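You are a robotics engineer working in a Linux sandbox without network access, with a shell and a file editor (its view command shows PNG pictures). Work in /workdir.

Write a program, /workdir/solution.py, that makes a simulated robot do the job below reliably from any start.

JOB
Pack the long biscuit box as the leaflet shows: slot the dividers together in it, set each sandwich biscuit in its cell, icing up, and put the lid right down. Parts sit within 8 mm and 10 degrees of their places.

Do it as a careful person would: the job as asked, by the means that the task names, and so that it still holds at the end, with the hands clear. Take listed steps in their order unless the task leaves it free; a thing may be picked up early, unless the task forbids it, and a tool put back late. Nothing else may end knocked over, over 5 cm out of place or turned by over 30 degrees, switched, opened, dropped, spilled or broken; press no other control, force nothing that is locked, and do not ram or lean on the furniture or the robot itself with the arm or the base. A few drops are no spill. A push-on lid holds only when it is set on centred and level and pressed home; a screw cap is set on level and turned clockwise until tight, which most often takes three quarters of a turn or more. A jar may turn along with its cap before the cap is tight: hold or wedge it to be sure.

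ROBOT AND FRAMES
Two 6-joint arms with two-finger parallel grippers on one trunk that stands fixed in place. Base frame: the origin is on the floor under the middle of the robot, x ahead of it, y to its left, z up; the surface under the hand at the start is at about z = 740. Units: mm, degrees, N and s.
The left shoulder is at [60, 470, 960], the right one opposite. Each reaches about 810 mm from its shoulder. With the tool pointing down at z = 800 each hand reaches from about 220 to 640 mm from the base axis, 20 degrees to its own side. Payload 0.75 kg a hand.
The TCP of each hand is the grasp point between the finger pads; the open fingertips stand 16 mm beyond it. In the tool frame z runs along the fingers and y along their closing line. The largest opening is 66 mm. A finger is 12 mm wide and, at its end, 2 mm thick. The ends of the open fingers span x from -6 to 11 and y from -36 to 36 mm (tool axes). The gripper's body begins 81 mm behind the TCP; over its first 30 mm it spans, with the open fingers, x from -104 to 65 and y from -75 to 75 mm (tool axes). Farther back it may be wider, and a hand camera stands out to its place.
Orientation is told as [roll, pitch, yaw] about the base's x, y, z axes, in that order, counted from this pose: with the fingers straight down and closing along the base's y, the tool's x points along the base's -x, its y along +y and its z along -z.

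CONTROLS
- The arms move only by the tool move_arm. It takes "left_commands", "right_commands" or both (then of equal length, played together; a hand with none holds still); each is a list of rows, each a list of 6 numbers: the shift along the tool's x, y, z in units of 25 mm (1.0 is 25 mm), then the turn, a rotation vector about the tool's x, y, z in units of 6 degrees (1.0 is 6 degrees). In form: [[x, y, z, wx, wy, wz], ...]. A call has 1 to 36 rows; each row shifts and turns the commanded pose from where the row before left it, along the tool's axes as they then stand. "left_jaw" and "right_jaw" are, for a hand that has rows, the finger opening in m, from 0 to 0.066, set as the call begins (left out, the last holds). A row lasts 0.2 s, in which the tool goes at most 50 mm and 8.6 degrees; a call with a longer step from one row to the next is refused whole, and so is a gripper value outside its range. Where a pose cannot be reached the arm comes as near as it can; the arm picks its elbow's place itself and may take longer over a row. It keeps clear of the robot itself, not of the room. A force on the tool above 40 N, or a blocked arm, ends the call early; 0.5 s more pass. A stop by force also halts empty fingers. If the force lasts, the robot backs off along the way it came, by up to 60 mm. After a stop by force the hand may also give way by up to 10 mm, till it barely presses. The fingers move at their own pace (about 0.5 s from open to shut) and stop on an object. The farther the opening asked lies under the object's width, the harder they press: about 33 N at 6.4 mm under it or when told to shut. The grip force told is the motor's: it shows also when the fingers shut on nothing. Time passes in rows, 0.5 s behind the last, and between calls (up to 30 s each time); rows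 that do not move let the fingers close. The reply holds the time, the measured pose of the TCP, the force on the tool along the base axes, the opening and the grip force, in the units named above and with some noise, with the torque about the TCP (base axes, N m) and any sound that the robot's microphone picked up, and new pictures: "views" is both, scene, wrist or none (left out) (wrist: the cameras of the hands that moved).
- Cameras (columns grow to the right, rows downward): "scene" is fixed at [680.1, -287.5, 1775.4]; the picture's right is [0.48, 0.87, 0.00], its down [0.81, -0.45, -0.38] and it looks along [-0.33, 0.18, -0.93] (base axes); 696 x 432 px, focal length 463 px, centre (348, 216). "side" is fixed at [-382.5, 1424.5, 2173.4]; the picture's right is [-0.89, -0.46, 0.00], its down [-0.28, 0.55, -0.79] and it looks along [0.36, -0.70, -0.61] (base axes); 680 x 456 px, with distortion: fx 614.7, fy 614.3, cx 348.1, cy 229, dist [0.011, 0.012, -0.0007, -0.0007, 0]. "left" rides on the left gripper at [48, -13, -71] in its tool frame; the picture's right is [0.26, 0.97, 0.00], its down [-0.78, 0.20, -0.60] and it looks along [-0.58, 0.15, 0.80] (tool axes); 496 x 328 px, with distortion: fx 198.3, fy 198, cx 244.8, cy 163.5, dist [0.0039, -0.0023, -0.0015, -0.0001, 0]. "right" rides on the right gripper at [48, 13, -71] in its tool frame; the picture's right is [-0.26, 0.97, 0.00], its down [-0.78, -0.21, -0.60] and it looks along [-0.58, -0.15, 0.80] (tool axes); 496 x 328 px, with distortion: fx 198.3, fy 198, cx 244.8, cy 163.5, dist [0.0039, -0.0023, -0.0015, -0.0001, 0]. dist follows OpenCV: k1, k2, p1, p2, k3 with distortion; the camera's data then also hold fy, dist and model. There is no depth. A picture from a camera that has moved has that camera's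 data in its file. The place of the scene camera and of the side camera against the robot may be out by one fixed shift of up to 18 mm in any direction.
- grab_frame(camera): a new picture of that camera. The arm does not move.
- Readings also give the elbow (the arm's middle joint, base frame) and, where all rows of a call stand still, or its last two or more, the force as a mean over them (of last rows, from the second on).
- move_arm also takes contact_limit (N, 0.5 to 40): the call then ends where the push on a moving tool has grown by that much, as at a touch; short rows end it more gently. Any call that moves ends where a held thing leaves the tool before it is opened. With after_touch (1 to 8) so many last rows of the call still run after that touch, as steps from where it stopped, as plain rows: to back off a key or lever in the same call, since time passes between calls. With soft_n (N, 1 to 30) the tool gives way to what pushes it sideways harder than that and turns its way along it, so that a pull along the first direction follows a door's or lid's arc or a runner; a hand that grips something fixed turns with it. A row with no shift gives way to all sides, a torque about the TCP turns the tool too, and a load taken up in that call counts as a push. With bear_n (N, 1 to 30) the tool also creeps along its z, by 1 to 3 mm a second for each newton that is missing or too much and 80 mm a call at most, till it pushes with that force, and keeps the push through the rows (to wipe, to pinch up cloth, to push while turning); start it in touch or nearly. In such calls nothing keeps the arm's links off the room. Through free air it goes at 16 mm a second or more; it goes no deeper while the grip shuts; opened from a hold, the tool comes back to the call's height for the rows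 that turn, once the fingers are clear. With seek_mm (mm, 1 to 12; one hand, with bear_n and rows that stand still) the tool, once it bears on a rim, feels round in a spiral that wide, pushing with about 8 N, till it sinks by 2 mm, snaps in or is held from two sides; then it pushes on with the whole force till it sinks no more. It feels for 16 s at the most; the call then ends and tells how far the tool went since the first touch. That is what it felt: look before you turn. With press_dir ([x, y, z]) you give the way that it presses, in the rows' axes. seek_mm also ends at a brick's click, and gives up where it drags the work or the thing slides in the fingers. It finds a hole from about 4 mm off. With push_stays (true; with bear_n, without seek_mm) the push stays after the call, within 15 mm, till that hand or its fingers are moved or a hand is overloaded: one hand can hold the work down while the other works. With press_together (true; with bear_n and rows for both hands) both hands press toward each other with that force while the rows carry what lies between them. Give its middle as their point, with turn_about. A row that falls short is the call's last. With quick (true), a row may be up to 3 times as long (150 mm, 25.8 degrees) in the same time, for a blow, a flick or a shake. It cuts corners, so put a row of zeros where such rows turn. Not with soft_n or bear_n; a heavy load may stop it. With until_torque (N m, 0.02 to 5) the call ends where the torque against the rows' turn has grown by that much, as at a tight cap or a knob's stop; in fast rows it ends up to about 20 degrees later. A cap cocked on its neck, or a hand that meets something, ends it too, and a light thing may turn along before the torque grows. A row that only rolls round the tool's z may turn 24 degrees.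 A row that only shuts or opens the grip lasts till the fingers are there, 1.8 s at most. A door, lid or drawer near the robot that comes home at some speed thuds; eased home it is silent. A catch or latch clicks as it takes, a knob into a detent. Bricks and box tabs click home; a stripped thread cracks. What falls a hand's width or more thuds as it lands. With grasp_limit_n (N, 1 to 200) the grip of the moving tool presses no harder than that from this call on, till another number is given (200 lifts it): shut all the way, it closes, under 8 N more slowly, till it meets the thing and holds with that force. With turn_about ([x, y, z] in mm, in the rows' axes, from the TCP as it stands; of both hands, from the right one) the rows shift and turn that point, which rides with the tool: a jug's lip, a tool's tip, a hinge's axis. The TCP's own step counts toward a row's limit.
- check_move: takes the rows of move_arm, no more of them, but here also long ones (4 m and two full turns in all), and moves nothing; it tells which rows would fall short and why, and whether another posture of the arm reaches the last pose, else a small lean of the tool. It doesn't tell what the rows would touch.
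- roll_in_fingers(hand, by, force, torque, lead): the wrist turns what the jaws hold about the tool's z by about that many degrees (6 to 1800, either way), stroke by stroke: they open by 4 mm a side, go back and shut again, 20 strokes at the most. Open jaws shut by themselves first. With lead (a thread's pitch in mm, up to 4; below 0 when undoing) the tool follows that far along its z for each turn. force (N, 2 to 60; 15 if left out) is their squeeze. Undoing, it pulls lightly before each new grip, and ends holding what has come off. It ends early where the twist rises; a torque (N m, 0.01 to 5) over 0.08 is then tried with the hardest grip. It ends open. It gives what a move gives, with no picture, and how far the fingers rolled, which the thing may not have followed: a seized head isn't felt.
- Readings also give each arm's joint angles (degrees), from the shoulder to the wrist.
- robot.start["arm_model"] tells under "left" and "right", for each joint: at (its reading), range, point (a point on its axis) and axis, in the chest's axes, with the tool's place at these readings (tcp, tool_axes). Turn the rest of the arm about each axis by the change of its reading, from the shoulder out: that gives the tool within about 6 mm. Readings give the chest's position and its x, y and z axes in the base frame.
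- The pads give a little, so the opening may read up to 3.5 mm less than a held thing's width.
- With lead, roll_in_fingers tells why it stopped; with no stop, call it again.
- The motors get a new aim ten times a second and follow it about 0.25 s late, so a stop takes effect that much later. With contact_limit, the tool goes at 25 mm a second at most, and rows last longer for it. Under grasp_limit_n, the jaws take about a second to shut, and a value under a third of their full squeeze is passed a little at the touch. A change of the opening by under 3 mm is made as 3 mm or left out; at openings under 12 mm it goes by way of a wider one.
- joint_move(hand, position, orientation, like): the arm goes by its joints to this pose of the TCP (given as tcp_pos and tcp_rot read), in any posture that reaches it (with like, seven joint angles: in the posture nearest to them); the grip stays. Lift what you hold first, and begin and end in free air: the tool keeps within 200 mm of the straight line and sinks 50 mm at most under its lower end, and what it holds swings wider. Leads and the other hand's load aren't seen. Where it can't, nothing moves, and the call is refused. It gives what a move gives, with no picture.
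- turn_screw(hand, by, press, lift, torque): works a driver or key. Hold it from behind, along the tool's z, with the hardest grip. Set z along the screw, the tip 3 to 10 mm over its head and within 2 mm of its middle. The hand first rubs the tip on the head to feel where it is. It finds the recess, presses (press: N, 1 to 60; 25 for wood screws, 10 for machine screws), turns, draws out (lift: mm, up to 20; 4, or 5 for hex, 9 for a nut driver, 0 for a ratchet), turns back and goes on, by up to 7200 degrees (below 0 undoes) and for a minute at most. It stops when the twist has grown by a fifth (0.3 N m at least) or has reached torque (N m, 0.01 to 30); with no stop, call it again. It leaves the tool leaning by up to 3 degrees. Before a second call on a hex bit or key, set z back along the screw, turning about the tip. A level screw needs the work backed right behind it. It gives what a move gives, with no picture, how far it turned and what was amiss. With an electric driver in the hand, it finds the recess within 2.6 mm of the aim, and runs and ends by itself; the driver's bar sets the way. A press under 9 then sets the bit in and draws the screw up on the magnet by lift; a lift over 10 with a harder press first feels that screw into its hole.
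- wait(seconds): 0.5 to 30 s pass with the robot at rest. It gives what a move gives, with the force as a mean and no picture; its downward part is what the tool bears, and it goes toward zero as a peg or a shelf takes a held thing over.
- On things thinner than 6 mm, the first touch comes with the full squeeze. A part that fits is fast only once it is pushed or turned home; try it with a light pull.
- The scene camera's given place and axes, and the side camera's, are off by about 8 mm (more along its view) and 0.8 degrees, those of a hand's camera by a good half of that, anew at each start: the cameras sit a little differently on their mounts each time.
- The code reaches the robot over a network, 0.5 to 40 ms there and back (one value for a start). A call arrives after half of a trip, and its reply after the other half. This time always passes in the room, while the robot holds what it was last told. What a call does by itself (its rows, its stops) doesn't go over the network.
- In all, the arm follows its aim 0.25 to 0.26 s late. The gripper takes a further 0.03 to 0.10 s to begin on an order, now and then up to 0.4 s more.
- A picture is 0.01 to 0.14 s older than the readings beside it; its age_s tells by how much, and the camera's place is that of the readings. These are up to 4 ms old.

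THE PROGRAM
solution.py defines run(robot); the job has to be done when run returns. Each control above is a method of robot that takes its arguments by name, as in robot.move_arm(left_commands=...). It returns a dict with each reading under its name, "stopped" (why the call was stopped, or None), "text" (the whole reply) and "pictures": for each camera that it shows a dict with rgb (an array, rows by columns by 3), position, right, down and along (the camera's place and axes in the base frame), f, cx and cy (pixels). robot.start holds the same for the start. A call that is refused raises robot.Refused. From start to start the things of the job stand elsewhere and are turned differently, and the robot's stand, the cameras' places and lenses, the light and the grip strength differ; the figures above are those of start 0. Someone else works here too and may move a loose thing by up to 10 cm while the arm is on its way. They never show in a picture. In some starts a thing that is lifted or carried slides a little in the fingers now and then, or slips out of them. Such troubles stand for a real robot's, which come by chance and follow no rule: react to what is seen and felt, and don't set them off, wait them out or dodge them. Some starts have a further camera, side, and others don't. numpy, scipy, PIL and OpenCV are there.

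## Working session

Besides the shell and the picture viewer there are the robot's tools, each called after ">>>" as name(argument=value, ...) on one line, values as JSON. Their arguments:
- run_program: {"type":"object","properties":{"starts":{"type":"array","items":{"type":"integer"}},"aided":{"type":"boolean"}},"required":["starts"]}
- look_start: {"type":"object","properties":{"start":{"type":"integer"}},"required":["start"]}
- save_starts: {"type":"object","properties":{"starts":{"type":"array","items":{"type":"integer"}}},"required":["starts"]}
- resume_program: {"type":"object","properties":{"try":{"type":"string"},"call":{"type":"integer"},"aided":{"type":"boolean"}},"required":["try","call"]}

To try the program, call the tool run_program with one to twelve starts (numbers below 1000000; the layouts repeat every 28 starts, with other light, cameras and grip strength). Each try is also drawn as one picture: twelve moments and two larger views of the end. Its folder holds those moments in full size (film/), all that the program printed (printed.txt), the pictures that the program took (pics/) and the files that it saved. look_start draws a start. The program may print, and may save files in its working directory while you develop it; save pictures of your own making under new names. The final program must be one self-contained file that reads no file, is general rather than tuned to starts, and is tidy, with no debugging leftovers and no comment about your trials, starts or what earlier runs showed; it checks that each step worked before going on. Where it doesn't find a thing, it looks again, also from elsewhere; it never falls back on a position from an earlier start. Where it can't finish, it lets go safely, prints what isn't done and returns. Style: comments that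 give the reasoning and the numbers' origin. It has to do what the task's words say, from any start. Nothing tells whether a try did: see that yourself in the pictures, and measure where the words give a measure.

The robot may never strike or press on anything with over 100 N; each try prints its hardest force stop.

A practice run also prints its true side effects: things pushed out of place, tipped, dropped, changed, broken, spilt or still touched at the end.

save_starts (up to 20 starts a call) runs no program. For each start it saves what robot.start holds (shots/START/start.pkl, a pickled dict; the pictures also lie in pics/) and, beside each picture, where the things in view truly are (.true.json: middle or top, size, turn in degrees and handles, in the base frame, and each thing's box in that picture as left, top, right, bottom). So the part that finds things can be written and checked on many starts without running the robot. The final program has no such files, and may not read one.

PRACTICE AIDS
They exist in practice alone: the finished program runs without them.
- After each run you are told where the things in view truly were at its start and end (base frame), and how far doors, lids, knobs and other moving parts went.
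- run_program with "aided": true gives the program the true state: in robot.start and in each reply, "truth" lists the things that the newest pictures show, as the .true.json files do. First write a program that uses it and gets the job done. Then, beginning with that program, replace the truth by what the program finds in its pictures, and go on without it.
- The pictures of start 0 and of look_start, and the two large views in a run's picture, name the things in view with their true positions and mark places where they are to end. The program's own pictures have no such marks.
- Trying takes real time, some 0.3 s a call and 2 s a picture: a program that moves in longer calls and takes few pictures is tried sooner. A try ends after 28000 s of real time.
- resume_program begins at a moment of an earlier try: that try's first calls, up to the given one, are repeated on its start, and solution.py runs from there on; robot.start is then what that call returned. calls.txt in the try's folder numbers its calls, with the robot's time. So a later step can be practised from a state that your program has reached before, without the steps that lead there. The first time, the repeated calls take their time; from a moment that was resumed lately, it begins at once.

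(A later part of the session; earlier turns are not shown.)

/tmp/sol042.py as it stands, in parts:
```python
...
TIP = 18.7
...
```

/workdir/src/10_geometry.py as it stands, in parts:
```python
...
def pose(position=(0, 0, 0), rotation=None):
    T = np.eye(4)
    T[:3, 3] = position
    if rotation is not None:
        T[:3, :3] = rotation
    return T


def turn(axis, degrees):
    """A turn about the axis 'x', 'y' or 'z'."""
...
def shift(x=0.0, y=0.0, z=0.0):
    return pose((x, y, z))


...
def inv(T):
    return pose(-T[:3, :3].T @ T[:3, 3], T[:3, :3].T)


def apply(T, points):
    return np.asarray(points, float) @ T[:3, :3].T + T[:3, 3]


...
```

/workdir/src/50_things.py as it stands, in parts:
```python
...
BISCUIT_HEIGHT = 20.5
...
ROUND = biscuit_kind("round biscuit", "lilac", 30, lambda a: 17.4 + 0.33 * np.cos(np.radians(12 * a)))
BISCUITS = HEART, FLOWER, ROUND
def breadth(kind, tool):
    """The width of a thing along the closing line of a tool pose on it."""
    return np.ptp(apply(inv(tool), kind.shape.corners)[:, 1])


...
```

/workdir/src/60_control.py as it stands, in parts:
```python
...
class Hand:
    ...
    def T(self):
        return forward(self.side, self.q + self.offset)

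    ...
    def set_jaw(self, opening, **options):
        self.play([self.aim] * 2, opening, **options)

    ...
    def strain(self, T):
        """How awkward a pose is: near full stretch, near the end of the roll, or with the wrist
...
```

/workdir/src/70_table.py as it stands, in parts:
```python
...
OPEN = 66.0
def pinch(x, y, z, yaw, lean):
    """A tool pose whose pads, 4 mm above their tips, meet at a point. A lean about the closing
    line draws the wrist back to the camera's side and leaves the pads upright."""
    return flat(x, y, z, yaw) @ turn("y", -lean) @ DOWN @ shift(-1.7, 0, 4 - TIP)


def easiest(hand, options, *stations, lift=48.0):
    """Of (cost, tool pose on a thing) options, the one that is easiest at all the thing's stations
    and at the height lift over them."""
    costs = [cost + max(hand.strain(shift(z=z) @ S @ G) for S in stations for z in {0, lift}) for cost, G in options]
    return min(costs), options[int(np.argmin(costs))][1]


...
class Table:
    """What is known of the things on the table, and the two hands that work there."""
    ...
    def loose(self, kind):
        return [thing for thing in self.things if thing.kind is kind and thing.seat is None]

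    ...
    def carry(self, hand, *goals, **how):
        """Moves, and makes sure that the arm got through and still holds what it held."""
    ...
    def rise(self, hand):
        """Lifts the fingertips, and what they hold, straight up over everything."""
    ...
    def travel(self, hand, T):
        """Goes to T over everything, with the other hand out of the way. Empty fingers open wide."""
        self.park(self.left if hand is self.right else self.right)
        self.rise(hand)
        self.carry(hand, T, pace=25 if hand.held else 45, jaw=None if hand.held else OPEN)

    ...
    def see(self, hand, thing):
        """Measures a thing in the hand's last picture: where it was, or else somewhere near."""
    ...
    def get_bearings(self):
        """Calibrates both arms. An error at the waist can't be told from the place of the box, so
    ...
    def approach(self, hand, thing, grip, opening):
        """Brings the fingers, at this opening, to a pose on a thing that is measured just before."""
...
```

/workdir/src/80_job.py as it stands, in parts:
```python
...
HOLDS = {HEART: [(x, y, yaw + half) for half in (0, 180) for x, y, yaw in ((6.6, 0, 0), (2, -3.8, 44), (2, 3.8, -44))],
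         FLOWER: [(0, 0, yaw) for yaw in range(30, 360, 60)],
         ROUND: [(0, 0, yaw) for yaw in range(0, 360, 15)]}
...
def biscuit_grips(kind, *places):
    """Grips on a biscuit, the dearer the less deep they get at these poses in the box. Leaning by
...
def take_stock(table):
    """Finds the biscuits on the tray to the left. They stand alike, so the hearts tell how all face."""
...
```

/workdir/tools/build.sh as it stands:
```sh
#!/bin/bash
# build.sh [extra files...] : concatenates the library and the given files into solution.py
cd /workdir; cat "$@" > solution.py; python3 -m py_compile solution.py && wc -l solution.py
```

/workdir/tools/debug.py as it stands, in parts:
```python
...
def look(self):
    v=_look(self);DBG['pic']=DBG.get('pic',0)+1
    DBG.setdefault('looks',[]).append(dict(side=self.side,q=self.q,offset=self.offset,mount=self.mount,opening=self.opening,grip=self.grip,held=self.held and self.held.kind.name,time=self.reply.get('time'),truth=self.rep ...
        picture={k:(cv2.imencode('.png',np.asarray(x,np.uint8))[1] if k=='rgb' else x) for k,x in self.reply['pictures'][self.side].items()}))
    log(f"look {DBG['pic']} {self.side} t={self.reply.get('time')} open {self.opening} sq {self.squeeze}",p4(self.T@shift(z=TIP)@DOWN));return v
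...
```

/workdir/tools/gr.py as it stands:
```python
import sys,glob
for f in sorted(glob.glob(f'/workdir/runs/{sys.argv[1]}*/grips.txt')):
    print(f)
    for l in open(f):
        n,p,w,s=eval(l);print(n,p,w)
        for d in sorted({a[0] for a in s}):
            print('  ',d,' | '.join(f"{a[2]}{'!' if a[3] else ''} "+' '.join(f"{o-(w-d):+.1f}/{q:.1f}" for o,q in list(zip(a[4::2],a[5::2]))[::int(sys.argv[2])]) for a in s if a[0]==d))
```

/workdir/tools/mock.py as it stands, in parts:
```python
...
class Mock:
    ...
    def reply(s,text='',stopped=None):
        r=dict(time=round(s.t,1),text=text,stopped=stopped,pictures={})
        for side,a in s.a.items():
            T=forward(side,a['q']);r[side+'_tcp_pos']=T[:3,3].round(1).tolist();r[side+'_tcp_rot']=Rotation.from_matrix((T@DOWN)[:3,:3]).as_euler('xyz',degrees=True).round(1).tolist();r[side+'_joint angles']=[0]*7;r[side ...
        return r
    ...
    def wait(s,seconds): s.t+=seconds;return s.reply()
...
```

```bash
cd /workdir; python3 tools/gr.py 052 1
```

```text
/workdir/runs/052_start92/grips.txt
2.5f [315.0, 287.0] 34.5
   1.0 1.3! +0.3/0.0 +0.5/0.9 +0.1/0.1 +0.3/0.5 | 0.9 -0.8/0.9 -1.0/0.7 -1.0/0.4 -1.0/1.4 | 0.9 -0.6/0.7 -0.6/1.2 -0.6/1.3 -0.6/1.3 | 0.9 -0.6/0.8 -0.8/0.4 -0.8/0.7 -0.8/0.5
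   1.6 0.9! -0.8/0.9 -0.8/1.3 -0.8/0.6 -0.8/1.3 | 0.9 -1.5/1.4 -1.5/1.4 -1.5/1.5 -1.5/1.1 | 0.9! -0.8/1.3 -0.8/0.7 -0.8/1.3 -0.8/0.6 | 0.9 -1.0/0.9 -1.0/1.1 -1.0/1.1 -1.0/1.1
   2.2 0.9 +0.2/1.2 +0.2/0.8 +0.0/0.8 +0.0/0.8 | 0.9! -0.8/1.6 -0.8/0.8 -0.8/0.6 -0.8/0.9 | 0.9! -0.8/1.4 -0.8/1.5 -0.8/0.6 -0.8/0.8 | 1.2! -0.2/1.0 -0.2/0.4 -0.2/0.2 -0.2/0.7
5f [331.0, 223.0] 34.5
   1.0 1.5! -0.3/1.0 -0.3/1.1 -0.3/1.1 -0.3/0.9 | 0.9 -0.3/0.6 -0.3/0.0 -0.3/0.4 -0.3/0.6 | 1.0! -0.4/0.5 -0.4/0.6 -0.4/0.3 -0.4/0.7 | 1.0 -0.6/0.5 -0.6/1.2 -0.6/0.8 -0.6/0.5
   1.6 1.2! -0.2/1.1 -0.2/1.1 -0.2/0.8 -0.2/1.7 | 1.0! -0.4/0.1 -0.4/0.8 -0.4/1.2 -0.4/1.1 | 0.9! -0.6/0.6 -0.8/1.2 -0.6/0.9 -0.8/1.6 | 0.9! -0.8/1.2 -0.8/1.3 -0.8/0.9 -0.8/1.6
   2.2 1.3! -0.4/0.1 -0.2/0.9 -0.2/1.0 -0.2/0.8 | 0.9! -0.6/1.2 -0.6/1.2 -0.6/1.0 -0.6/0.9 | 1.1! -0.8/1.1 -0.8/1.1 -0.8/1.5 -0.8/1.5 | 1.0! -0.8/1.1 -0.8/1.3 -0.8/1.6 -0.8/1.2
7.5f [394.0, 240.0] 34.5
   1.0 1.1! -0.3/0.0 -0.1/0.2 -0.1/0.8 -0.1/0.2 | 1.0 -1.6/1.9 -1.8/0.7 -1.8/1.1 -1.8/1.2 | 1.0 -0.1/1.5 -0.1/0.3 -0.1/0.4 -0.1/0.8 | 0.9 +0.3/0.1 +0.3/1.1 +0.3/0.1 +0.3/0.3
   1.6 0.9! -1.0/1.0 -1.2/1.2 -1.2/1.3 -1.2/1.7 | 0.9! -1.4/2.2 -1.5/0.8 -1.5/0.9 -1.5/1.5 | 1.0 -1.5/1.7 -1.7/1.2 -1.7/2.1 -1.7/1.1 | 0.9 -1.5/1.5 -1.7/1.4 +1.1/0.1 +1.1/0.0
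   2.2 1.2! -0.8/1.4 -0.8/1.5 -0.8/2.1 -0.8/1.2 | 1.1! -0.2/0.1 +0.0/0.5 +0.0/0.4 +0.0/0.3 | 0.9! -1.3/1.6 -1.5/0.9 -1.5/1.2 -1.5/1.0 | 1.4 -0.2/0.5 +0.2/1.6 +0.2/1.0 +0.2/0.8
12f [474.0, 193.0] 34.5
   1.0 1.0! -0.3/0.3 -0.3/0.9 -0.3/0.2 -0.3/1.3 | 0.9! -1.0/1.8 -1.0/1.3 -1.0/1.2 -1.0/1.0 | 1.0! -1.0/1.3 -1.0/1.3 -1.0/1.3 -1.0/1.1 | 1.2! -0.3/1.1 -0.3/1.3 -0.3/0.8 -0.3/0.9
   1.6 1.2! -0.4/1.4 -0.6/1.2 -0.6/1.4 -0.6/1.4 | 1.2! +0.0/1.2 +0.0/1.1 +0.0/0.9 +0.0/1.2 | 1.2! +0.0/0.8 +0.0/1.2 +0.0/1.6 +0.0/1.1 | 1.2! -0.4/1.3 -0.4/0.8 -0.4/0.9 -0.4/1.3
   2.2 1.1! -0.6/2.0 -0.6/1.4 -0.6/1.5 -0.6/2.1 | 1.2! -0.8/2.1 -0.8/2.1 -0.8/1.7 -0.8/2.1 | 1.2! -0.4/1.8 -0.4/1.5 -0.4/1.9 -0.4/1.6 | 1.1! -0.6/1.1 -0.6/2.1 -0.6/1.1 -0.6/1.9
200h [348.0, 158.0] 34.5
   1.0 1.6! -1.0/1.2 -1.0/1.6 -1.0/1.6 -1.0/1.3 | 0.9 -0.1/0.1 -0.1/0.1 -0.1/0.1 -0.1/0.1 | 1.4 +0.1/0.1 +0.1/0.0 +0.1/0.1 +0.1/0.0 | 0.9 -0.1/0.1 -0.1/0.1 -0.1/0.1 -0.1/0.2
   1.6 1.2! +0.0/0.9 +0.0/1.5 +0.0/1.1 +0.0/1.1 | 1.0 -0.4/0.6 -0.4/0.1 -0.4/0.3 -0.4/0.4 | 0.9 -0.2/0.2 -0.2/0.1 -0.2/0.5 -0.2/0.7 | 1.0 -0.4/0.3 -0.4/0.2 -0.4/0.4 -0.4/0.3
   2.2 0.7! -2.3/4.2 -2.9/21.6 +0.0/0.4 +0.2/0.1 | 1.0 +0.4/0.2 +0.4/0.1 +0.4/0.5 +0.4/0.9 | 0.9 -1.7/2.4 +1.1/0.1 +1.1/0.0 +1.1/0.1 | 1.0 +0.4/0.7 +0.4/0.3 +0.4/0.1 +0.4/0.4
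2.5h [381.0, 302.0] 34.5
   1.0 1.3! -0.4/0.7 -0.6/1.4 -0.6/1.5 -0.6/1.3 | 0.9! -0.8/1.3 -0.8/0.8 -0.8/1.2 -0.8/0.8 | 0.9 -0.3/0.3 -0.3/0.3 -0.3/0.9 -0.3/0.4 | 0.9 +0.1/0.1 +0.1/0.2 +0.1/1.1 +0.1/0.4
   1.6 1.6! +1.1/0.1 +0.2/0.1 +0.3/0.9 +0.3/0.7 | 1.3! -0.4/0.0 -0.2/0.3 -0.2/0.2 -0.2/0.5 | 1.0! -0.4/1.1 -0.4/0.4 -0.4/0.6 -0.4/0.2 | 1.0! +0.0/0.9 +0.0/0.5 +0.0/0.2 +0.0/0.4
   2.2 1.1! +0.0/1.1 +0.0/1.6 +0.0/1.1 +0.0/0.7 | 1.4! -0.4/0.1 -0.2/0.1 -0.2/0.7 -0.2/0.3 | 1.4! +0.2/0.0 +0.4/0.3 +0.4/0.6 +0.4/0.9 | 1.2! -0.2/0.8 -0.2/0.9 -0.4/0.5 -0.4/0.8
5h [413.0, 174.0] 34.5
   1.0 1.0! -0.1/1.3 -0.1/7.5 +0.3/0.0 +0.3/0.2 | 0.9 -0.3/0.0 -0.3/0.1 -0.3/0.0 -0.3/0.2 | 0.9 -1.0/0.7 -1.0/0.7 -1.0/0.0 -1.0/0.3 | 0.9 -0.8/0.4 -0.6/0.3 -0.6/0.9 -0.6/0.2
   1.6 1.0! -0.8/0.9 -0.8/1.1 -0.8/0.9 -0.8/1.2 | 1.0 -0.6/0.9 -0.6/0.4 -0.6/0.2 -0.6/0.6 | 0.9 +0.5/0.1 +0.5/0.0 +0.5/0.1 +0.5/0.1 | 0.9 -1.0/0.9 -1.0/0.2 -1.0/0.5 -1.0/0.1
   2.2 0.9! -6.1/11.7 -0.2/0.6 -0.2/1.0 -0.2/0.2 | 1.0 -0.8/0.4 -0.8/0.7 -0.9/0.0 -0.9/1.1 | 0.9 -0.6/0.4 -0.6/0.6 -0.6/0.0 -0.6/0.2 | 1.0 -0.4/0.5 -0.4/0.4 -0.4/0.6 -0.4/0.0
7.5h [445.0, 319.0] 34.5
   1.0 1.2! -0.8/1.4 -0.8/1.6 -0.8/1.5 -0.8/1.6 | 0.9 -0.1/0.0 -0.1/0.1 -0.1/0.1 -0.1/0.0 | 0.9 -0.1/0.2 -0.1/0.0 -0.1/0.0 -0.1/0.1 | 0.9 -0.1/0.1 -0.1/0.0 -0.1/0.1 -0.1/0.0
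   1.6 0.9 -0.4/2.7 -0.8/1.5 -0.8/1.5 -0.8/1.7 | 1.0 +0.5/0.0 +0.5/0.1 +0.5/0.0 +0.5/0.1 | 0.9 +0.5/0.0 +0.5/0.2 +0.5/0.1 +0.5/0.1 | 0.9 +0.5/0.0 +0.5/0.1 +0.5/0.1 +0.5/0.0
   2.2 1.2! +0.9/0.0 -5.9/12.8 +0.2/0.8 +0.2/0.2 | 0.9 -1.7/2.0 +1.1/0.0 +1.1/0.2 +1.1/0.1 | 0.9 -1.5/2.0 +1.1/0.1 +1.1/0.1 +1.1/0.0 | 1.0 -1.7/1.9 +1.1/0.0 +1.1/0.1 +1.1/0.0
12r [522.0, 273.0] 36.6
   1.0 1.5! -0.8/1.2 -1.0/0.8 -1.0/0.9 -1.0/1.4 | 0.8! -0.5/0.3 -0.3/0.8 -0.3/0.4 -0.3/1.0 | 1.0 +0.1/0.0 +0.1/0.2 +0.1/0.0 +0.1/0.0 | 0.9 -0.3/1.0 -0.3/1.0 -0.3/1.0 -0.3/0.6
   1.6 1.6! +0.0/1.3 +0.0/1.3 +0.0/0.6 +0.0/1.3 | 1.5 -0.4/0.0 -0.2/0.8 -0.2/0.8 -0.2/0.4 | 1.0 +0.0/0.5 +0.0/1.1 +0.0/0.2 +0.0/0.5 | 0.9 -1.8/2.2 +1.1/0.1 +1.1/0.0 +1.1/0.0
   2.2 1.1! -0.6/0.9 -0.6/1.8 -0.6/1.3 -0.6/1.4 | 0.9 -1.3/1.8 -1.5/1.2 -1.5/1.4 -1.5/1.5 | 1.5! -0.2/0.1 -0.2/0.7 -0.2/0.7 -0.2/0.9 | 0.9 +0.0/0.6 +0.0/1.0 +0.0/0.7 +0.0/0.8
200r [538.0, 208.0] 36.6
   1.0 1.5! -0.6/1.0 -0.6/1.2 -0.6/0.9 -0.6/0.9 | 0.9 +0.1/0.3 +0.1/0.3 +0.1/0.5 +0.1/0.6 | 1.0 -0.1/0.1 -0.1/0.0 -0.1/0.1 -0.1/0.1 | 0.9 -0.1/0.0 -0.1/0.0 -0.1/0.1 -0.1/0.0
   1.6 0.8! -1.4/2.4 -1.4/1.6 -1.4/2.0 -1.4/2.0 | 0.9 -0.2/0.2 -0.2/0.2 -0.2/0.6 -0.2/0.5 | 1.0 -0.2/0.6 -0.2/1.1 -0.2/0.5 -0.2/0.9 | 0.9 -0.2/0.9 -0.2/0.1 -0.2/0.8 -0.2/0.6
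   2.2 0.8! -1.9/2.9 -5.3/13.1 +0.2/0.1 +0.2/0.1 | 1.0 -1.5/2.0 -1.7/1.3 -1.7/0.7 -1.7/1.3 | 0.9 -1.5/1.5 -1.7/1.1 -1.7/1.2 -1.7/1.6 | 1.4 -1.7/1.5 -1.7/0.9 -1.7/0.7 -1.7/1.0
```

```bash
cd /workdir && cat > tools/x_grip.py <<'E'

def run(robot):
    out=open('grips.txt','w')
    table=Table(robot);table.get_bearings();take_stock(table);hand=table.left
    things=sorted([t for k in BISCUITS for t in table.loose(k)],key=lambda t:(t.kind.name,t.T[0,3]))
    for i,b in enumerate(things):
        try:
            c,grip=easiest(hand,biscuit_grips(b.kind),b.T)
            w=breadth(b.kind,grip);table.approach(hand,b,grip,w+17);s=[];lim=(1,1.5)[i%2]
            w-=1.2*(b.kind is ROUND)
            for rep in range(18):
                pre=(.5,1,1.5,2,2.5,3)[rep%6]
                hand.set_jaw(w+9,grasp_limit_n=200);hand.set_jaw(w+pre)
                a=[pre,hand.opening];t0=hand.reply['time']
                hand.set_jaw(0,grasp_limit_n=lim)
                a+=[round(hand.reply['time']-t0,1),bool(hand.reply['stopped']),hand.opening,hand.squeeze]
                hand.wait(4);a+=[hand.opening,hand.squeeze]
                s.append(a)
            hand.set_jaw(w+17,grasp_limit_n=200)
            print(repr((f'{lim}'+b.kind.name[0],b.T[:2,3].round().tolist(),round(float(w),1),s)),file=out,flush=True);table.rise(hand)
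        except Trouble as t: pass
E
tools/build.sh src/*.py tools/x_grip.py
cat > tools/gr.py <<'E'
import sys,glob
for f in sorted(glob.glob(f'/workdir/runs/{sys.argv[1]}*/grips.txt')):
    print(f)
    for l in open(f):
        n,p,w,s=eval(l);print(n,p,w,' | '.join(f"{d}: "+' '.join(f"{w-a[4]:.1f}>{w-a[-2]:.1f}" for a in s if a[0]==d) for d in sorted({a[0] for a in s})))
E
```

```text
1604 solution.py
```

>>> run_program(starts=[92], aided=true)

```text
start 92: the program ran to its end; ended at 1678 s after 832 calls; force stops 0; side effects: gb round2 broken; gb flower4 broken; gb heart6 broken; gb round7 broken; gb heart9 broken; picture: runs/053_start92/film.png
truly, at the start (base frame, mm): long biscuit box middle [372.0, -60.0, 757.0], turned -85.0 degrees; long divider middle [315.0, -402.0, 759.0], turned 93.0 degrees; short divider middle [495.0, -292.0, 759.0], turned 7.0 degrees; short divider middle [501.0, -342.0, 759.0], turned 7.0 degrees; short divider middle [507.0, -392.0, 759.0], turned 7.0 degrees; short divider middle [512.0, -441.0, 759.0], turned 7.0 degrees; heart sandwich biscuit middle [410.0, 176.0, 754.0], turned -76.0 degrees; flower sandwich biscuit middle [313.0, 287.0, 754.0], turned -76.0 degrees; round sandwich biscuit middle [522.0, 273.0, 754.0], turned -76.0 degrees; heart sandwich biscuit middle [377.0, 304.0, 754.0], turned -76.0 degrees; flower sandwich biscuit middle [474.0, 192.0, 754.0], turned -76.0 degrees; flower sandwich biscuit middle [330.0, 223.0, 754.0], turned -76.0 degrees; heart sandwich biscuit middle [441.0, 320.0, 754.0], turned -76.0 degrees; round sandwich biscuit middle [538.0, 209.0, 754.0], turned -76.0 degrees; flower sandwich biscuit middle [394.0, 240.0, 754.0], turned -76.0 degrees;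 heart sandwich biscuit middle [346.0, 159.0, 754.0], turned -76.0 degrees
truly, at the end (base frame, mm): long biscuit box middle [372.0, -60.0, 757.0], turned -85.0 degrees; long divider middle [315.0, -402.0, 759.0], turned 93.0 degrees; short divider middle [495.0, -292.0, 759.0], turned 7.0 degrees; short divider middle [501.0, -342.0, 759.0], turned 7.0 degrees; short divider middle [507.0, -392.0, 759.0], turned 7.0 degrees; short divider middle [512.0, -441.0, 759.0], turned 7.0 degrees; heart sandwich biscuit middle [410.0, 175.0, 754.0], turned -74.0 degrees; flower sandwich biscuit middle [314.0, 287.0, 754.0], turned -75.0 degrees; round sandwich biscuit middle [516.0, 272.0, 754.0], turned -76.0 degrees; heart sandwich biscuit middle [379.0, 303.0, 754.0], turned -75.0 degrees; flower sandwich biscuit middle [472.0, 193.0, 754.0], turned -75.0 degrees; flower sandwich biscuit middle [330.0, 224.0, 754.0], turned -75.0 degrees; heart sandwich biscuit middle [438.0, 320.0, 754.0], turned -75.0 degrees; round sandwich biscuit middle [534.0, 210.0, 754.0], turned -88.0 degrees; flower sandwich biscuit middle [395.0, 240.0, 754.0], turned -75.0 degrees; heart sandwich biscuit middle [348.0, 162.0, 754.0], turned -75.0 degrees
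```

```bash
cd /workdir; python3 tools/gr.py 053
```

```text
/workdir/runs/053_start92/grips.txt
1f [315.0, 287.0] 34.5 0.5: 4.3>4.1 1.8>1.8 6.0>5.4 | 1: 4.9>4.5 4.9>5.8 4.9>4.5 | 1.5: 2.2>2.2 1.6>3.0 2.2>2.2 | 2: 1.8>1.8 2.6>3.0 2.0>2.0 | 2.5: 1.6>1.6 2.4>3.0 1.8>1.8 | 3: 3.5>5.1 4.7>4.9 2.6>2.6
1.5f [331.0, 223.0] 34.5 0.5: 5.2>5.1 3.7>3.7 5.4>5.1 | 1: 3.9>4.5 3.5>3.5 5.1>5.1 | 1.5: 3.5>3.5 5.8>5.1 4.9>4.7 | 2: 6.2>5.1 1.8>1.8 1.4>4.9 | 2.5: 3.7>3.9 1.4>1.4 1.4>1.4 | 3: 4.7>4.5 1.3>4.9 3.9>5.2
1f [395.0, 240.0] 34.5 0.5: 5.4>5.1 4.1>3.7 5.1>4.9 | 1: 2.6>2.6 4.5>4.3 5.1>5.1 | 1.5: 2.2>2.2 1.1>1.1 5.8>5.2 | 2: 1.8>1.8 1.8>1.8 1.8>1.8 | 2.5: 1.6>1.6 1.4>1.4 5.1>5.2 | 3: 4.3>5.1 3.5>5.1 5.6>5.1
1.5f [475.0, 194.0] 34.5 0.5: 4.9>4.7 6.4>7.9 5.8>8.7 | 1: 5.6>6.6 5.1>5.1 9.0>9.4 | 1.5: 6.2>6.4 6.8>6.8 8.9>8.5 | 2: 5.6>7.1 4.5>8.7 9.6>9.4 | 2.5: 6.8>7.7 8.1>9.2 10.6>9.4 | 3: 4.5>7.7 5.8>9.0 7.5>7.5
1h [348.0, 158.0] 34.5 0.5: 5.4>4.9 3.0>3.0 3.5>3.5 | 1: 5.2>5.1 5.1>6.2 3.3>3.3 | 1.5: 1.6>1.8 1.8>5.4 5.2>6.4 | 2: 1.4>1.4 2.2>2.2 5.2>6.9 | 2.5: 1.3>1.3 4.9>6.4 5.8>5.8 | 3: 1.1>1.1 5.4>6.8 3.5>3.5
1.5h [381.0, 302.0] 34.5 0.5: 6.2>5.1 2.0>2.0 5.4>5.1 | 1: 4.7>5.1 3.9>3.9 5.4>5.1 | 1.5: 5.4>4.9 1.3>1.3 1.8>1.8 | 2: 1.4>1.4 6.2>5.1 3.9>3.9 | 2.5: 1.3>1.3 5.4>5.4 4.3>4.5 | 3: 1.8>5.1 4.9>5.1 6.2>5.1
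1h [413.0, 175.0] 34.5 0.5: 4.9>4.1 4.7>5.1 6.4>5.2 | 1: 4.3>3.7 5.8>4.9 1.6>1.6 | 1.5: 3.1>3.0 3.5>3.5 2.2>2.2 | 2: 1.6>1.6 4.7>5.4 1.8>2.0 | 2.5: 1.3>1.3 1.3>5.1 1.6>1.6 | 3: 0.1>4.5 0.9>4.9 4.3>4.1
1.5h [446.0, 319.0] 34.5 0.5: 3.3>3.5 7.5>8.1 7.3>8.1 | 1: 3.1>3.1 6.4>6.2 8.1>8.1 | 1.5: 4.7>5.6 7.5>7.7 8.5>7.9 | 2: 5.4>5.2 6.8>6.9 4.5>8.5 | 2.5: 4.9>5.1 7.5>7.5 8.1>8.5 | 3: 6.0>7.7 6.9>7.9 7.5>8.5
1r [521.0, 274.0] 36.6 0.5: 6.2>6.2 2.2>7.2 3.7>7.9 | 1: 3.0>3.0 2.8>2.8 5.2>5.2 | 1.5: 2.6>2.6 6.8>8.5 7.9>7.5 | 2: 5.6>5.2 8.5>7.9 4.5>4.5 | 2.5: 5.8>5.4 3.7>7.7 4.1>4.1 | 3: 5.4>6.6 9.2>7.9 3.9>7.9
1.5r [538.0, 208.0] 36.6 0.5: 4.1>4.1 7.9>9.4 6.4>6.4 | 1: 5.8>7.2 9.6>9.2 6.0>6.8 | 1.5: 6.2>8.1 8.5>9.4 7.9>9.6 | 2: 7.7>7.5 8.5>9.6 9.0>9.4 | 2.5: 4.3>8.7 8.7>9.2 9.0>8.7 | 3: 7.9>8.5 9.0>8.7 9.2>10.2
```

```bash
cd /workdir && cat > tools/x_grip.py <<'E'

def run(robot):
    out=open('grips.txt','w')
    table=Table(robot);table.get_bearings();take_stock(table);hand=table.left
    things=sorted([t for k in BISCUITS for t in table.loose(k)],key=lambda t:(t.kind.name,t.T[0,3]))
    for i,b in enumerate(things):
        try:
            leans=(0,) if i%2==0 else (28,)
            if b.kind is ROUND: leans=(14,) if i%2==0 else (28,)
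            c,(x,y,yaw,lean)=min((max(hand.strain(shift(z=z)@b.T@pinch(x,y,16,yaw,l)) for z in (0,48))+(l-leans[0])**2/10,(x,y,yaw,l)) for (x,y,yaw) in HOLDS[b.kind] for l in range(0,50,7))
            w=breadth(b.kind,pinch(x,y,16,yaw,lean));s=[]
            for dz in (-8,-4,-2,0,2):
                for dx in (0,-3,3):
                    G=pinch(x,y,BISCUIT_HEIGHT-4+dz,yaw,lean);G=pose(turn('z',yaw)[:3,0]*dx)@G
                    table.carry(hand,shift(z=28-dz)@b.T@G,pace=30 if not s else 8,jaw=OPEN) if s else table.travel(hand,shift(z=32)@b.T@G)
                    hand.look();table.see(hand,b);T=b.T@G
                    table.carry(hand,T,pace=4,touching=True,jaw=w+17);e=(inv(b.T@turn('z',yaw))[:3,:3]@(apply(hand.T,(0,0,TIP))-apply(T,(0,0,TIP)))).round(1).tolist()
                    hand.set_jaw(0,grasp_limit_n=3.2);hand.wait(2.5)
                    s.append([dz,dx,e,round(w-hand.opening,1),hand.squeeze])
                    hand.set_jaw(w+17,grasp_limit_n=200)
            print(repr((b.kind.name[0],b.T[:2,3].round().tolist(),round(float(w),1),lean,s)).replace('np.float64',''),file=out,flush=True);table.rise(hand)
        except Trouble as t: print(t)
E
tools/build.sh src/*.py tools/x_grip.py
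cat > tools/gr.py <<'E'
import sys,glob
for f in sorted(glob.glob(f'/workdir/runs/{sys.argv[1]}*/grips.txt')):
    print(f)
    for l in open(f):
        n,p,w,lean,s=eval(l);print(n,p,w,'lean',lean,' | '.join(f"{d}: "+' '.join(f"{a[3]:.1f}/{a[4]:.0f}" for a in sorted(s) if a[0]==d) for d in sorted({a[0] for a in s})),'ez',round(sum(a[2][2] for a in s)/15,1))
E
```

```text
1605 solution.py
```

>>> run_program(starts=[92,118], aided=true)

```text
start 92: the program ran to its end; ended at 1915 s after 939 calls; force stops 0; side effects: gb heart0 broken; gb flower1 broken; gb round2 broken; gb heart6 broken; gb round7 broken; gb heart9 broken; picture: runs/054_start92/film.png
truly, at the start (base frame, mm): long biscuit box middle [372.0, -60.0, 757.0], turned -85.0 degrees; long divider middle [315.0, -402.0, 759.0], turned 93.0 degrees; short divider middle [495.0, -292.0, 759.0], turned 7.0 degrees; short divider middle [501.0, -342.0, 759.0], turned 7.0 degrees; short divider middle [507.0, -392.0, 759.0], turned 7.0 degrees; short divider middle [512.0, -441.0, 759.0], turned 7.0 degrees; heart sandwich biscuit middle [410.0, 176.0, 754.0], turned -76.0 degrees; flower sandwich biscuit middle [313.0, 287.0, 754.0], turned -76.0 degrees; round sandwich biscuit middle [522.0, 273.0, 754.0], turned -76.0 degrees; heart sandwich biscuit middle [377.0, 304.0, 754.0], turned -76.0 degrees; flower sandwich biscuit middle [474.0, 192.0, 754.0], turned -76.0 degrees; flower sandwich biscuit middle [330.0, 223.0, 754.0], turned -76.0 degrees; heart sandwich biscuit middle [441.0, 320.0, 754.0], turned -76.0 degrees; round sandwich biscuit middle [538.0, 209.0, 754.0], turned -76.0 degrees; flower sandwich biscuit middle [394.0, 240.0, 754.0], turned -76.0 degrees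; heart sandwich biscuit middle [346.0, 159.0, 754.0], turned -76.0 degrees
truly, at the end (base frame, mm): long biscuit box middle [372.0, -60.0, 757.0], turned -85.0 degrees; long divider middle [315.0, -402.0, 759.0], turned 93.0 degrees; short divider middle [495.0, -292.0, 759.0], turned 7.0 degrees; short divider middle [501.0, -342.0, 759.0], turned 7.0 degrees; short divider middle [507.0, -392.0, 759.0], turned 7.0 degrees; short divider middle [512.0, -441.0, 759.0], turned 7.0 degrees; heart sandwich biscuit middle [412.0, 180.0, 754.0], turned -73.0 degrees; flower sandwich biscuit middle [304.0, 290.0, 754.0], turned -70.0 degrees; round sandwich biscuit middle [537.0, 269.0, 754.0], turned -65.0 degrees; heart sandwich biscuit middle [399.0, 294.0, 754.0], turned -72.0 degrees; flower sandwich biscuit middle [482.0, 179.0, 754.0], turned -69.0 degrees; flower sandwich biscuit middle [324.0, 239.0, 754.0], turned -87.0 degrees; heart sandwich biscuit middle [479.0, 301.0, 754.0], turned -72.0 degrees; round sandwich biscuit middle [550.0, 198.0, 754.0], turned -82.0 degrees; flower sandwich biscuit middle [401.0, 243.0, 754.0], turned -72.0 degrees; heart sandwich biscuit middle [343.0, 159.0, 754.0], turned -73.0 degrees

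start 118: the program ran to its end; ended at 1907 s after 937 calls; force stops 0; side effects: gb flower1 broken; gb round2 broken; gb flower5 broken; gb heart6 broken; gb flower8 broken; gb heart9 broken; picture: runs/054_start118/film.png
truly, at the start (base frame, mm): long biscuit box middle [365.0, -124.0, 757.0], turned -101.0 degrees; long divider middle [337.0, -433.0, 759.0], turned -91.0 degrees; short divider middle [468.0, -360.0, 759.0], turned -1.0 degrees; short divider middle [467.0, -410.0, 759.0], turned -1.0 degrees; short divider middle [467.0, -460.0, 759.0], turned -1.0 degrees; short divider middle [466.0, -510.0, 759.0], turned -1.0 degrees; heart sandwich biscuit middle [357.0, 142.0, 754.0], turned -104.0 degrees; flower sandwich biscuit middle [325.0, 286.0, 754.0], turned -104.0 degrees; round sandwich biscuit middle [501.0, 175.0, 754.0], turned -104.0 degrees; heart sandwich biscuit middle [389.0, 271.0, 754.0], turned -104.0 degrees; flower sandwich biscuit middle [421.0, 127.0, 754.0], turned -104.0 degrees; flower sandwich biscuit middle [309.0, 222.0, 754.0], turned -104.0 degrees; heart sandwich biscuit middle [453.0, 255.0, 754.0], turned -104.0 degrees; round sandwich biscuit middle [485.0, 111.0, 754.0], turned -104.0 degrees; flower sandwich biscuit middle [373.0, 206.0, 754.0], turned -104.0 degrees; heart sandwich biscuit middle [293.0, 158.0, 754.0], turned -104.0 degrees
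truly, at the end (base frame, mm): long biscuit box middle [365.0, -124.0, 757.0], turned -101.0 degrees; long divider middle [337.0, -433.0, 759.0], turned -91.0 degrees; short divider middle [468.0, -360.0, 759.0], turned -1.0 degrees; short divider middle [467.0, -410.0, 759.0], turned -1.0 degrees; short divider middle [467.0, -460.0, 759.0], turned -1.0 degrees; short divider middle [466.0, -510.0, 759.0], turned -1.0 degrees; heart sandwich biscuit middle [363.0, 152.0, 754.0], turned -108.0 degrees; flower sandwich biscuit middle [364.0, 275.0, 754.0], turned -106.0 degrees; round sandwich biscuit middle [516.0, 152.0, 754.0], turned -95.0 degrees; heart sandwich biscuit middle [414.0, 258.0, 754.0], turned -110.0 degrees; flower sandwich biscuit middle [447.0, 115.0, 754.0], turned -100.0 degrees; flower sandwich biscuit middle [302.0, 218.0, 754.0], turned -108.0 degrees; heart sandwich biscuit middle [475.0, 243.0, 754.0], turned -120.0 degrees; round sandwich biscuit middle [500.0, 97.0, 754.0], turned -100.0 degrees; flower sandwich biscuit middle [369.0, 210.0, 754.0], turned -105.0 degrees; heart sandwich biscuit middle [281.0, 157.0, 754.0], turned -110.0 degrees
```

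```bash
cd /workdir; python3 tools/gr.py 054
```

```text
/workdir/runs/054_start118/grips.txt
f [301.0, 222.0] 34.5 lean 0 -8: 5.0/4 5.0/3 6.2/5 | -4: 6.2/4 6.2/4 5.0/3 | -2: 6.7/5 6.2/4 4.5/3 | 0: 5.5/2 6.7/5 7.4/5 | 2: 7.9/5 7.4/4 7.6/4 ez 0.3
f [371.0, 270.0] 34.5 lean 28 -8: 4.5/3 4.3/3 4.5/4 | -4: 4.3/3 5.5/4 4.7/3 | -2: 4.7/3 5.9/4 4.5/3 | 0: 7.9/4 4.5/2 8.1/5 | 2: 9.1/5 9.1/5 7.6/2 ez 1.8
f [370.0, 215.0] 34.5 lean 0 -8: 5.5/2 7.1/4 6.2/4 | -4: 7.6/4 7.4/4 6.4/2 | -2: 5.9/2 6.2/3 5.7/2 | 0: 7.6/4 7.9/5 6.7/3 | 2: 7.9/4 5.7/2 7.6/4 ez 0.9
f [446.0, 119.0] 34.5 lean 28 -8: 4.3/4 4.5/4 4.5/3 | -4: 4.5/4 4.5/4 4.3/3 | -2: 4.0/3 4.5/4 4.0/2 | 0: 3.5/2 4.5/4 4.0/3 | 2: 5.2/4 4.5/3 4.0/4 ez 0.8
h [283.0, 155.0] 34.5 lean 0 -8: 5.9/4 5.2/4 7.4/4 | -4: 7.1/4 7.9/5 7.9/5 | -2: 7.4/4 6.9/3 7.1/3 | 0: 7.6/4 7.6/4 8.3/5 | 2: 8.1/4 8.1/4 7.6/4 ez 0.3
h [366.0, 163.0] 35.3 lean 28 -8: 5.8/4 5.8/4 6.5/4 | -4: 6.3/3 7.0/4 7.0/4 | -2: 4.8/2 5.1/2 6.7/4 | 0: 7.0/4 7.0/4 8.2/4 | 2: 7.0/3 7.9/4 7.0/4 ez 0.9
h [385.0, 273.0] 38.0 lean 0 -8: 38.0/17 38.0/1 37.8/0 | -4: 38.0/9 37.5/0 38.0/0 | -2: 37.5/0 38.0/19 38.0/23 | 0: 38.0/15 38.0/15 38.0/14 | 2: 37.5/0 37.5/0 38.0/0 ez 0.5
h [477.0, 253.0] 35.3 lean 28 -8: 6.7/4 6.5/4 7.0/4 | -4: 7.5/4 5.3/3 7.5/4 | -2: 8.9/5 5.5/3 7.2/4 | 0: 8.2/3 8.4/4 6.3/3 | 2: 8.4/4 8.7/5 8.4/5 ez 0.9
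r [501.0, 104.0] 37.8 lean 14 -8: 7.8/4 7.8/5 7.3/4 | -4: 4.4/2 6.8/3 6.8/3 | -2: 6.1/3 6.8/3 7.3/4 | 0: 7.1/3 7.6/4 8.3/4 | 2: 7.8/3 8.8/5 8.3/4 ez 0.0
r [518.0, 166.0] 37.0 lean 28 -8: 6.5/4 7.0/4 5.8/3 | -4: 7.7/5 7.5/5 7.7/4 | -2: 8.4/5 7.7/4 8.2/4 | 0: 9.4/5 8.0/4 9.6/6 | 2: 9.4/5 8.0/3 8.2/3 ez -0.3
/workdir/runs/054_start92/grips.txt
f [305.0, 289.0] 34.5 lean 0 -8: 5.4/4 3.0/2 5.2/4 | -4: 6.0/4 5.4/4 6.4/4 | -2: 7.1/4 6.0/3 7.1/4 | 0: 5.1/2 7.3/4 8.1/4 | 2: 6.9/3 7.3/4 7.5/4 ez 0.5
f [325.0, 242.0] 34.5 lean 28 -8: 4.9/4 5.1/5 5.1/4 | -4: 3.9/2 5.2/4 5.6/5 | -2: 5.1/3 4.5/3 4.9/3 | 0: 5.8/5 3.3/2 5.6/4 | 2: 6.4/5 3.3/2 3.9/2 ez 0.3
f [398.0, 247.0] 34.5 lean 0 -8: 5.2/4 4.9/4 5.2/4 | -4: 5.6/4 5.1/3 5.1/4 | -2: 6.4/5 5.6/4 6.0/4 | 0: 3.5/2 5.6/4 6.2/5 | 2: 6.2/5 5.1/3 5.4/4 ez 0.3
f [487.0, 185.0] 34.5 lean 28 -8: 4.7/4 4.3/2 3.5/2 | -4: 4.7/4 4.3/3 4.3/3 | -2: 4.3/3 4.5/3 4.3/3 | 0: 4.1/3 4.5/4 4.5/3 | 2: 4.5/3 4.3/2 4.3/3 ez -0.2
h [343.0, 159.0] 34.5 lean 0 -8: 4.5/4 3.7/2 6.4/4 | -4: 5.6/3 6.2/4 5.2/3 | -2: 6.4/4 4.3/2 6.2/4 | 0: 6.8/4 6.4/4 8.1/4 | 2: 8.3/5 4.9/1 8.3/4 ez 0.3
h [398.0, 300.0] 35.3 lean 28 -8: 5.1/3 5.7/4 5.9/4 | -4: 5.5/4 6.2/5 6.4/4 | -2: 5.5/4 6.8/5 5.9/4 | 0: 3.4/1 4.5/3 6.6/4 | 2: 6.6/5 3.6/2 6.4/4 ez 0.3
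h [413.0, 182.0] 34.5 lean 0 -8: 6.4/4 4.3/3 5.6/3 | -4: 6.2/4 3.5/2 5.8/3 | -2: 6.2/4 6.6/4 4.1/2 | 0: 7.3/5 6.8/5 7.1/5 | 2: 8.3/6 6.4/3 6.6/3 ez 0.4
h [477.0, 309.0] 35.3 lean 28 -8: 7.6/4 2.4/1 7.4/4 | -4: 7.9/5 7.9/4 8.1/4 | -2: 6.6/2 7.7/4 9.3/4 | 0: 10.0/5 9.5/5 9.8/4 | 2: 8.7/3 8.3/2 9.7/4 ez 0.6
r [539.0, 267.0] 37.8 lean 14 -8: 7.0/4 6.8/3 7.0/4 | -4: 6.1/2 5.3/2 7.2/3 | -2: 8.2/4 7.6/4 8.2/4 | 0: 8.4/4 8.4/4 10.1/4 | 2: 10.4/4 10.8/5 10.2/4 ez -0.3
r [554.0, 192.0] 37.0 lean 28 -8: 6.0/3 6.8/3 7.4/3 | -4: 8.1/4 7.0/4 9.4/4 | -2: 9.3/4 9.3/4 10.0/4 | 0: 10.2/4 10.2/5 11.2/5 | 2: 10.8/4 11.4/4 8.9/2 ez -1.9
```

```bash
cd /workdir && python3 - <<'E'
for l in open('runs/052_start92/grips.txt'):
    n,p,w,s=eval(l)
    print(n,' '.join(f"[{a[0]} {a[1]-(w-a[0]+3.3):+.1f} {a[4]-(w-a[0]):+.1f}{'!' if a[3] else ''} {a[-2]-(w-a[0]):+.1f}]" for a in s))
E
```

```text
2.5f [1.0 +0.2 +0.3! +0.3] [1.6 -0.3 -0.8! -0.8] [2.2 -0.5 +0.2 +0.0] [1.0 -0.5 -0.8 -1.0] [1.6 +0.3 -1.5 -1.5] [2.2 -0.3 -0.8! -0.8] [1.0 -0.1 -0.6 -0.6] [1.6 -0.3 -0.8! -0.8] [2.2 -0.5 -0.8! -0.8] [1.0 -0.3 -0.6 -0.8] [1.6 -0.5 -1.0 -1.0] [2.2 +0.3 -0.2! -0.2]
5f [1.0 +0.2 -0.3! -0.3] [1.6 +0.1 -0.2! -0.2] [2.2 +0.1 -0.4! -0.2] [1.0 +0.4 -0.3 -0.3] [1.6 +0.1 -0.4! -0.4] [2.2 -0.1 -0.6! -0.6] [1.0 +0.1 -0.4! -0.4] [1.6 -0.3 -0.6! -0.8] [2.2 -0.5 -0.8! -0.8] [1.0 -0.1 -0.6 -0.6] [1.6 -0.5 -0.8! -0.8] [2.2 -0.5 -0.8! -0.8]
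7.5f [1.0 -0.3 -0.3! -0.1] [1.6 +0.3 -1.0! -1.2] [2.2 +0.1 -0.8! -0.8] [1.0 -0.3 -1.6 -1.8] [1.6 -0.5 -1.4! -1.5] [2.2 -0.3 -0.2! +0.0] [1.0 -0.5 -0.1 -0.1] [1.6 +0.3 -1.5 -1.7] [2.2 -0.5 -1.3! -1.5] [1.0 -0.1 +0.3 +0.3] [1.6 -0.3 -1.5 +1.1] [2.2 +0.5 -0.2 +0.2]
12f [1.0 +0.2 -0.3! -0.3] [1.6 +0.1 -0.4! -0.6] [2.2 -0.1 -0.6! -0.6] [1.0 -0.1 -1.0! -1.0] [1.6 +0.3 +0.0! +0.0] [2.2 +0.1 -0.8! -0.8] [1.0 -0.1 -1.0! -1.0] [1.6 +0.3 +0.0! +0.0] [2.2 +0.1 -0.4! -0.4] [1.0 +0.2 -0.3! -0.3] [1.6 +0.1 -0.4! -0.4] [2.2 -0.1 -0.6! -0.6]
200h [1.0 -0.1 -1.0! -1.0] [1.6 +0.3 +0.0! +0.0] [2.2 +0.3 -2.3! +0.2] [1.0 -0.3 -0.1 -0.1] [1.6 +0.3 -0.4 -0.4] [2.2 -0.1 +0.4 +0.4] [1.0 -0.1 +0.1 +0.1] [1.6 +0.5 -0.2 -0.2] [2.2 +0.1 -1.7 +1.1] [1.0 -0.3 -0.1 -0.1] [1.6 +0.3 -0.4 -0.4] [2.2 -0.1 +0.4 +0.4]
2.5h [1.0 -0.1 -0.4! -0.6] [1.6 -0.3 +1.1! +0.3] [2.2 -0.5 +0.0! +0.0] [1.0 -0.5 -0.8! -0.8] [1.6 +0.5 -0.4! -0.2] [2.2 -0.1 -0.4! -0.2] [1.0 +0.4 -0.3 -0.3] [1.6 +0.1 -0.4! -0.4] [2.2 -0.1 +0.2! +0.4] [1.0 -0.1 +0.1 +0.1] [1.6 -0.5 +0.0! +0.0] [2.2 +0.1 -0.2! -0.4]
5h [1.0 +0.2 -0.1! +0.3] [1.6 -0.3 -0.8! -0.8] [2.2 -0.5 -6.1! -0.2] [1.0 +0.4 -0.3 -0.3] [1.6 +0.1 -0.6 -0.6] [2.2 -0.3 -0.8 -0.9] [1.0 -0.3 -1.0 -1.0] [1.6 +0.3 +0.5 +0.5] [2.2 -0.1 -0.6 -0.6] [1.0 -0.1 -0.8 -0.6] [1.6 -0.5 -1.0 -1.0] [2.2 +0.3 -0.4 -0.4]
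7.5h [1.0 +0.2 -0.8! -0.8] [1.6 +0.5 -0.4 -0.8] [2.2 -0.3 +0.9! +0.2] [1.0 -0.3 -0.1 -0.1] [1.6 +0.3 +0.5 +0.5] [2.2 -0.1 -1.7 +1.1] [1.0 -0.3 -0.1 -0.1] [1.6 +0.3 +0.5 +0.5] [2.2 -0.3 -1.5 +1.1] [1.0 -0.3 -0.1 -0.1] [1.6 +0.3 +0.5 +0.5] [2.2 -0.3 -1.7 +1.1]
12r [1.0 +0.1 -0.8! -1.0] [1.6 +0.3 +0.0! +0.0] [2.2 +0.1 -0.6! -0.6] [1.0 -0.1 -0.5! -0.3] [1.6 +0.1 -0.4 -0.2] [2.2 -0.1 -1.3 -1.5] [1.0 -0.1 +0.1 +0.1] [1.6 -0.5 +0.0 +0.0] [2.2 +0.3 -0.2! -0.2] [1.0 +0.2 -0.3 -0.3] [1.6 +0.1 -1.8 +1.1] [2.2 +0.5 +0.0 +0.0]
200r [1.0 +0.1 -0.6! -0.6] [1.6 -0.3 -1.4! -1.4] [2.2 -0.1 -1.9! +0.2] [1.0 -0.3 +0.1 +0.1] [1.6 +0.5 -0.2 -0.2] [2.2 +0.1 -1.5 -1.7] [1.0 -0.3 -0.1 -0.1] [1.6 +0.3 -0.2 -0.2] [2.2 +0.1 -1.5 -1.7] [1.0 -0.3 -0.1 -0.1] [1.6 +0.3 -0.2 -0.2] [2.2 +0.1 -1.7 -1.7]
```

```bash
cd /workdir && ls -d runs/030*; f=$(ls -d runs/030* | head -1); grep -n -A16 "def shut" $f/solution.py | head -60; for d in runs/030*; do cat $d/printed.txt; grep "^shut" $d/log.txt | awk '{printf "%s/%s ", $3,$4}'; echo; done
```

```text
runs/030_start113
runs/030_start115
runs/030_start92
runs/030_start94
729:    def shut(self, force=200.0, stops=(0.0,)):
730-        """Shuts the fingers to one of the stops after the other, till they rest and press."""
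731-        for stop in stops:
732-            for _ in range(4):
733-                before = self.opening
734-                self.set_jaw(stop, grasp_limit_n=force)
735-                if abs(self.opening - before) < 0.5:
736-                    break
737-            if self.squeeze > 1.6:
738-                break
739-
740-    def holds(self):
741-        """Empty fingers shut further or, if they are at a stop, cease to press."""
742-        return self.opening > 0.5 * self.width and self.squeeze > 0.6
743-
744-    def strain(self, T):
745-        """How awkward a pose is: near full stretch, near the end of the roll, or with the wrist
--
1617:def shut(self,*a,**k):
1618-    _shut(self,*a,**k);log('shut',self.side,self.opening,self.reply[self.side+'_grip_force'],a,p4(self.T@shift(z=TIP)@DOWN))
1619-Hand.shut=shut
1620-_insp=Table.inspect
1621-def inspect(self,hand,*a,**k):
1622-    r=_insp(self,hand,*a,**k);log('   IN BOX',hand.held.kind.name,p4(r));return r
1623-Table.inspect=inspect
1624-_meas=Table.measure
1625-def measure(self,hand,part,*a,**k):
1626-    r=_meas(self,hand,part,*a,**k);log('   MEASURED',part.kind.name,None if r is None else p4(inv(part.seat)@r));return r
1627-Table.measure=measure
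1628-_ti=Trouble.__init__
1629-def ti(self,*a): log('TROUBLE',*a);_ti(self,*a)
1630-Trouble.__init__=ti
1631-def p4(T):
1632-    y=yaw_of(T);l=unstep(turn('z',-y)@T);return f'[{T[0,3]:.1f} {T[1,3]:.1f} {T[2,3]:.1f}] yaw {y:.2f} tilt {l[3]:.2f} {l[4]:.2f}'
1633-_run=run
The box is packed and its lid is down.
1.0/22.9 1.0/22.8 1.0/22.8 1.0/22.9 1.0/23.2 30.6/3.1 29.7/3.7 32.9/2.1 1.0/23.5 31.5/2.7 31.8/3.0 31.4/1.7 31.9/2.5 31.2/1.7 31.8/3.5 29.6/2.8 30.2/3.8 31.6/1.8 53.6/23.0 53.6/23.1 
Trouble: the flower isn't where it was.
The box is packed and its lid is down.
0.8/33.0 0.8/32.8 0.8/33.4 0.8/33.1 0.8/33.2 32.1/1.9 27.6/2.7 28.9/1.1 0.8/33.1 29.1/2.9 28.9/2.3 29.1/4.5 31.5/2.2 27.9/3.6 28.3/2.6 30.2/3.8 31.2/2.1 28.5/3.3 29.1/2.3 45.0/22.5 
Trouble: the flower isn't where it was.
Trouble: the lid doesn't go down.
The box is packed and its lid is down.
0.8/32.4 0.8/33.3 0.8/33.2 0.8/32.6 0.8/33.6 25.6/1.2 28.3/2.4 29.8/2.6 29.4/2.7 32.7/2.1 27.6/2.9 31.0/1.8 29.8/3.7 30.2/3.5 30.6/1.8 0.8/33.0 30.0/3.2 31.9/1.9 29.6/2.6 45.2/22.7 
Trouble: the heart has slipped out of the fingers.
Trouble: the flower isn't where it was.
Trouble: the fingers have missed the heart.
Trouble: the heart isn't where it was.
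Trouble: the heart isn't where it was.
Trouble: the heart isn't where it was.
Trouble: the heart isn't where it was.
Trouble: there is no room on the table to hand a biscuit over.
Not done. Still to be packed: heart, flower, flower, heart, round biscuit, flower, heart, lid.
0.9/32.7 0.9/32.7 0.9/33.0 0.9/33.0 0.9/32.8 32.5/2.2 29.8/2.3 0.9/32.9 31.6/2.0 29.1/2.1 26.9/2.2 28.1/0.2 
```

```bash
cd /workdir && grep -c "PLAY STOPPED" runs/04[246]_*/log.txt | tr '\n' ' '; grep -h -A5 "PLAY STOPPED" runs/04[246]_*/log.txt | grep -v "fit\|^look" | cut -c1-150 | head -50
```

```text
runs/042_start116/log.txt:1 runs/042_start117/log.txt:0 runs/042_start118/log.txt:0 runs/042_start119/log.txt:0 runs/042_start120/log.txt:0 runs/042_start121/log.txt:0 runs/042_start122/log.txt:0 runs/042_start123/log.txt:0 runs/042_start124/log.txt:0 runs/042_start125/log.txt:0 runs/042_start126/log.txt:0 runs/042_start127/log.txt:0 runs/044_start119/log.txt:0 runs/044_start121/log.txt:0 runs/044_start123/log.txt:0 runs/044_start124/log.txt:0 runs/044_start126/log.txt:0 runs/044_start127/log.txt:0 runs/046_start117/log.txt:0 runs/046_start118/log.txt:0 runs/046_start121/log.txt:0 runs/046_start122/log.txt:0 runs/046_start124/log.txt:0 runs/046_start126/log.txt:0 PLAY STOPPED stopped in row 8 (right hand): the held thing left the tool; the commanded pose is now the measured one []
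      mv r by [ 0.    0.   42.41] err [-0.69 -0.12 -0.83] str 371 sag [-0.02 -1.1  -0.39 -0.03 -0.16 -0.04]
TROUBLE the long divider has slipped out of the fingers
      mv r by [-45.88  98.29 133.62] err [ 0.06 -0.24  0.25] str 388 sag [ 0.08 -1.14 -0.33 -0.17 -0.24  0.07]
```

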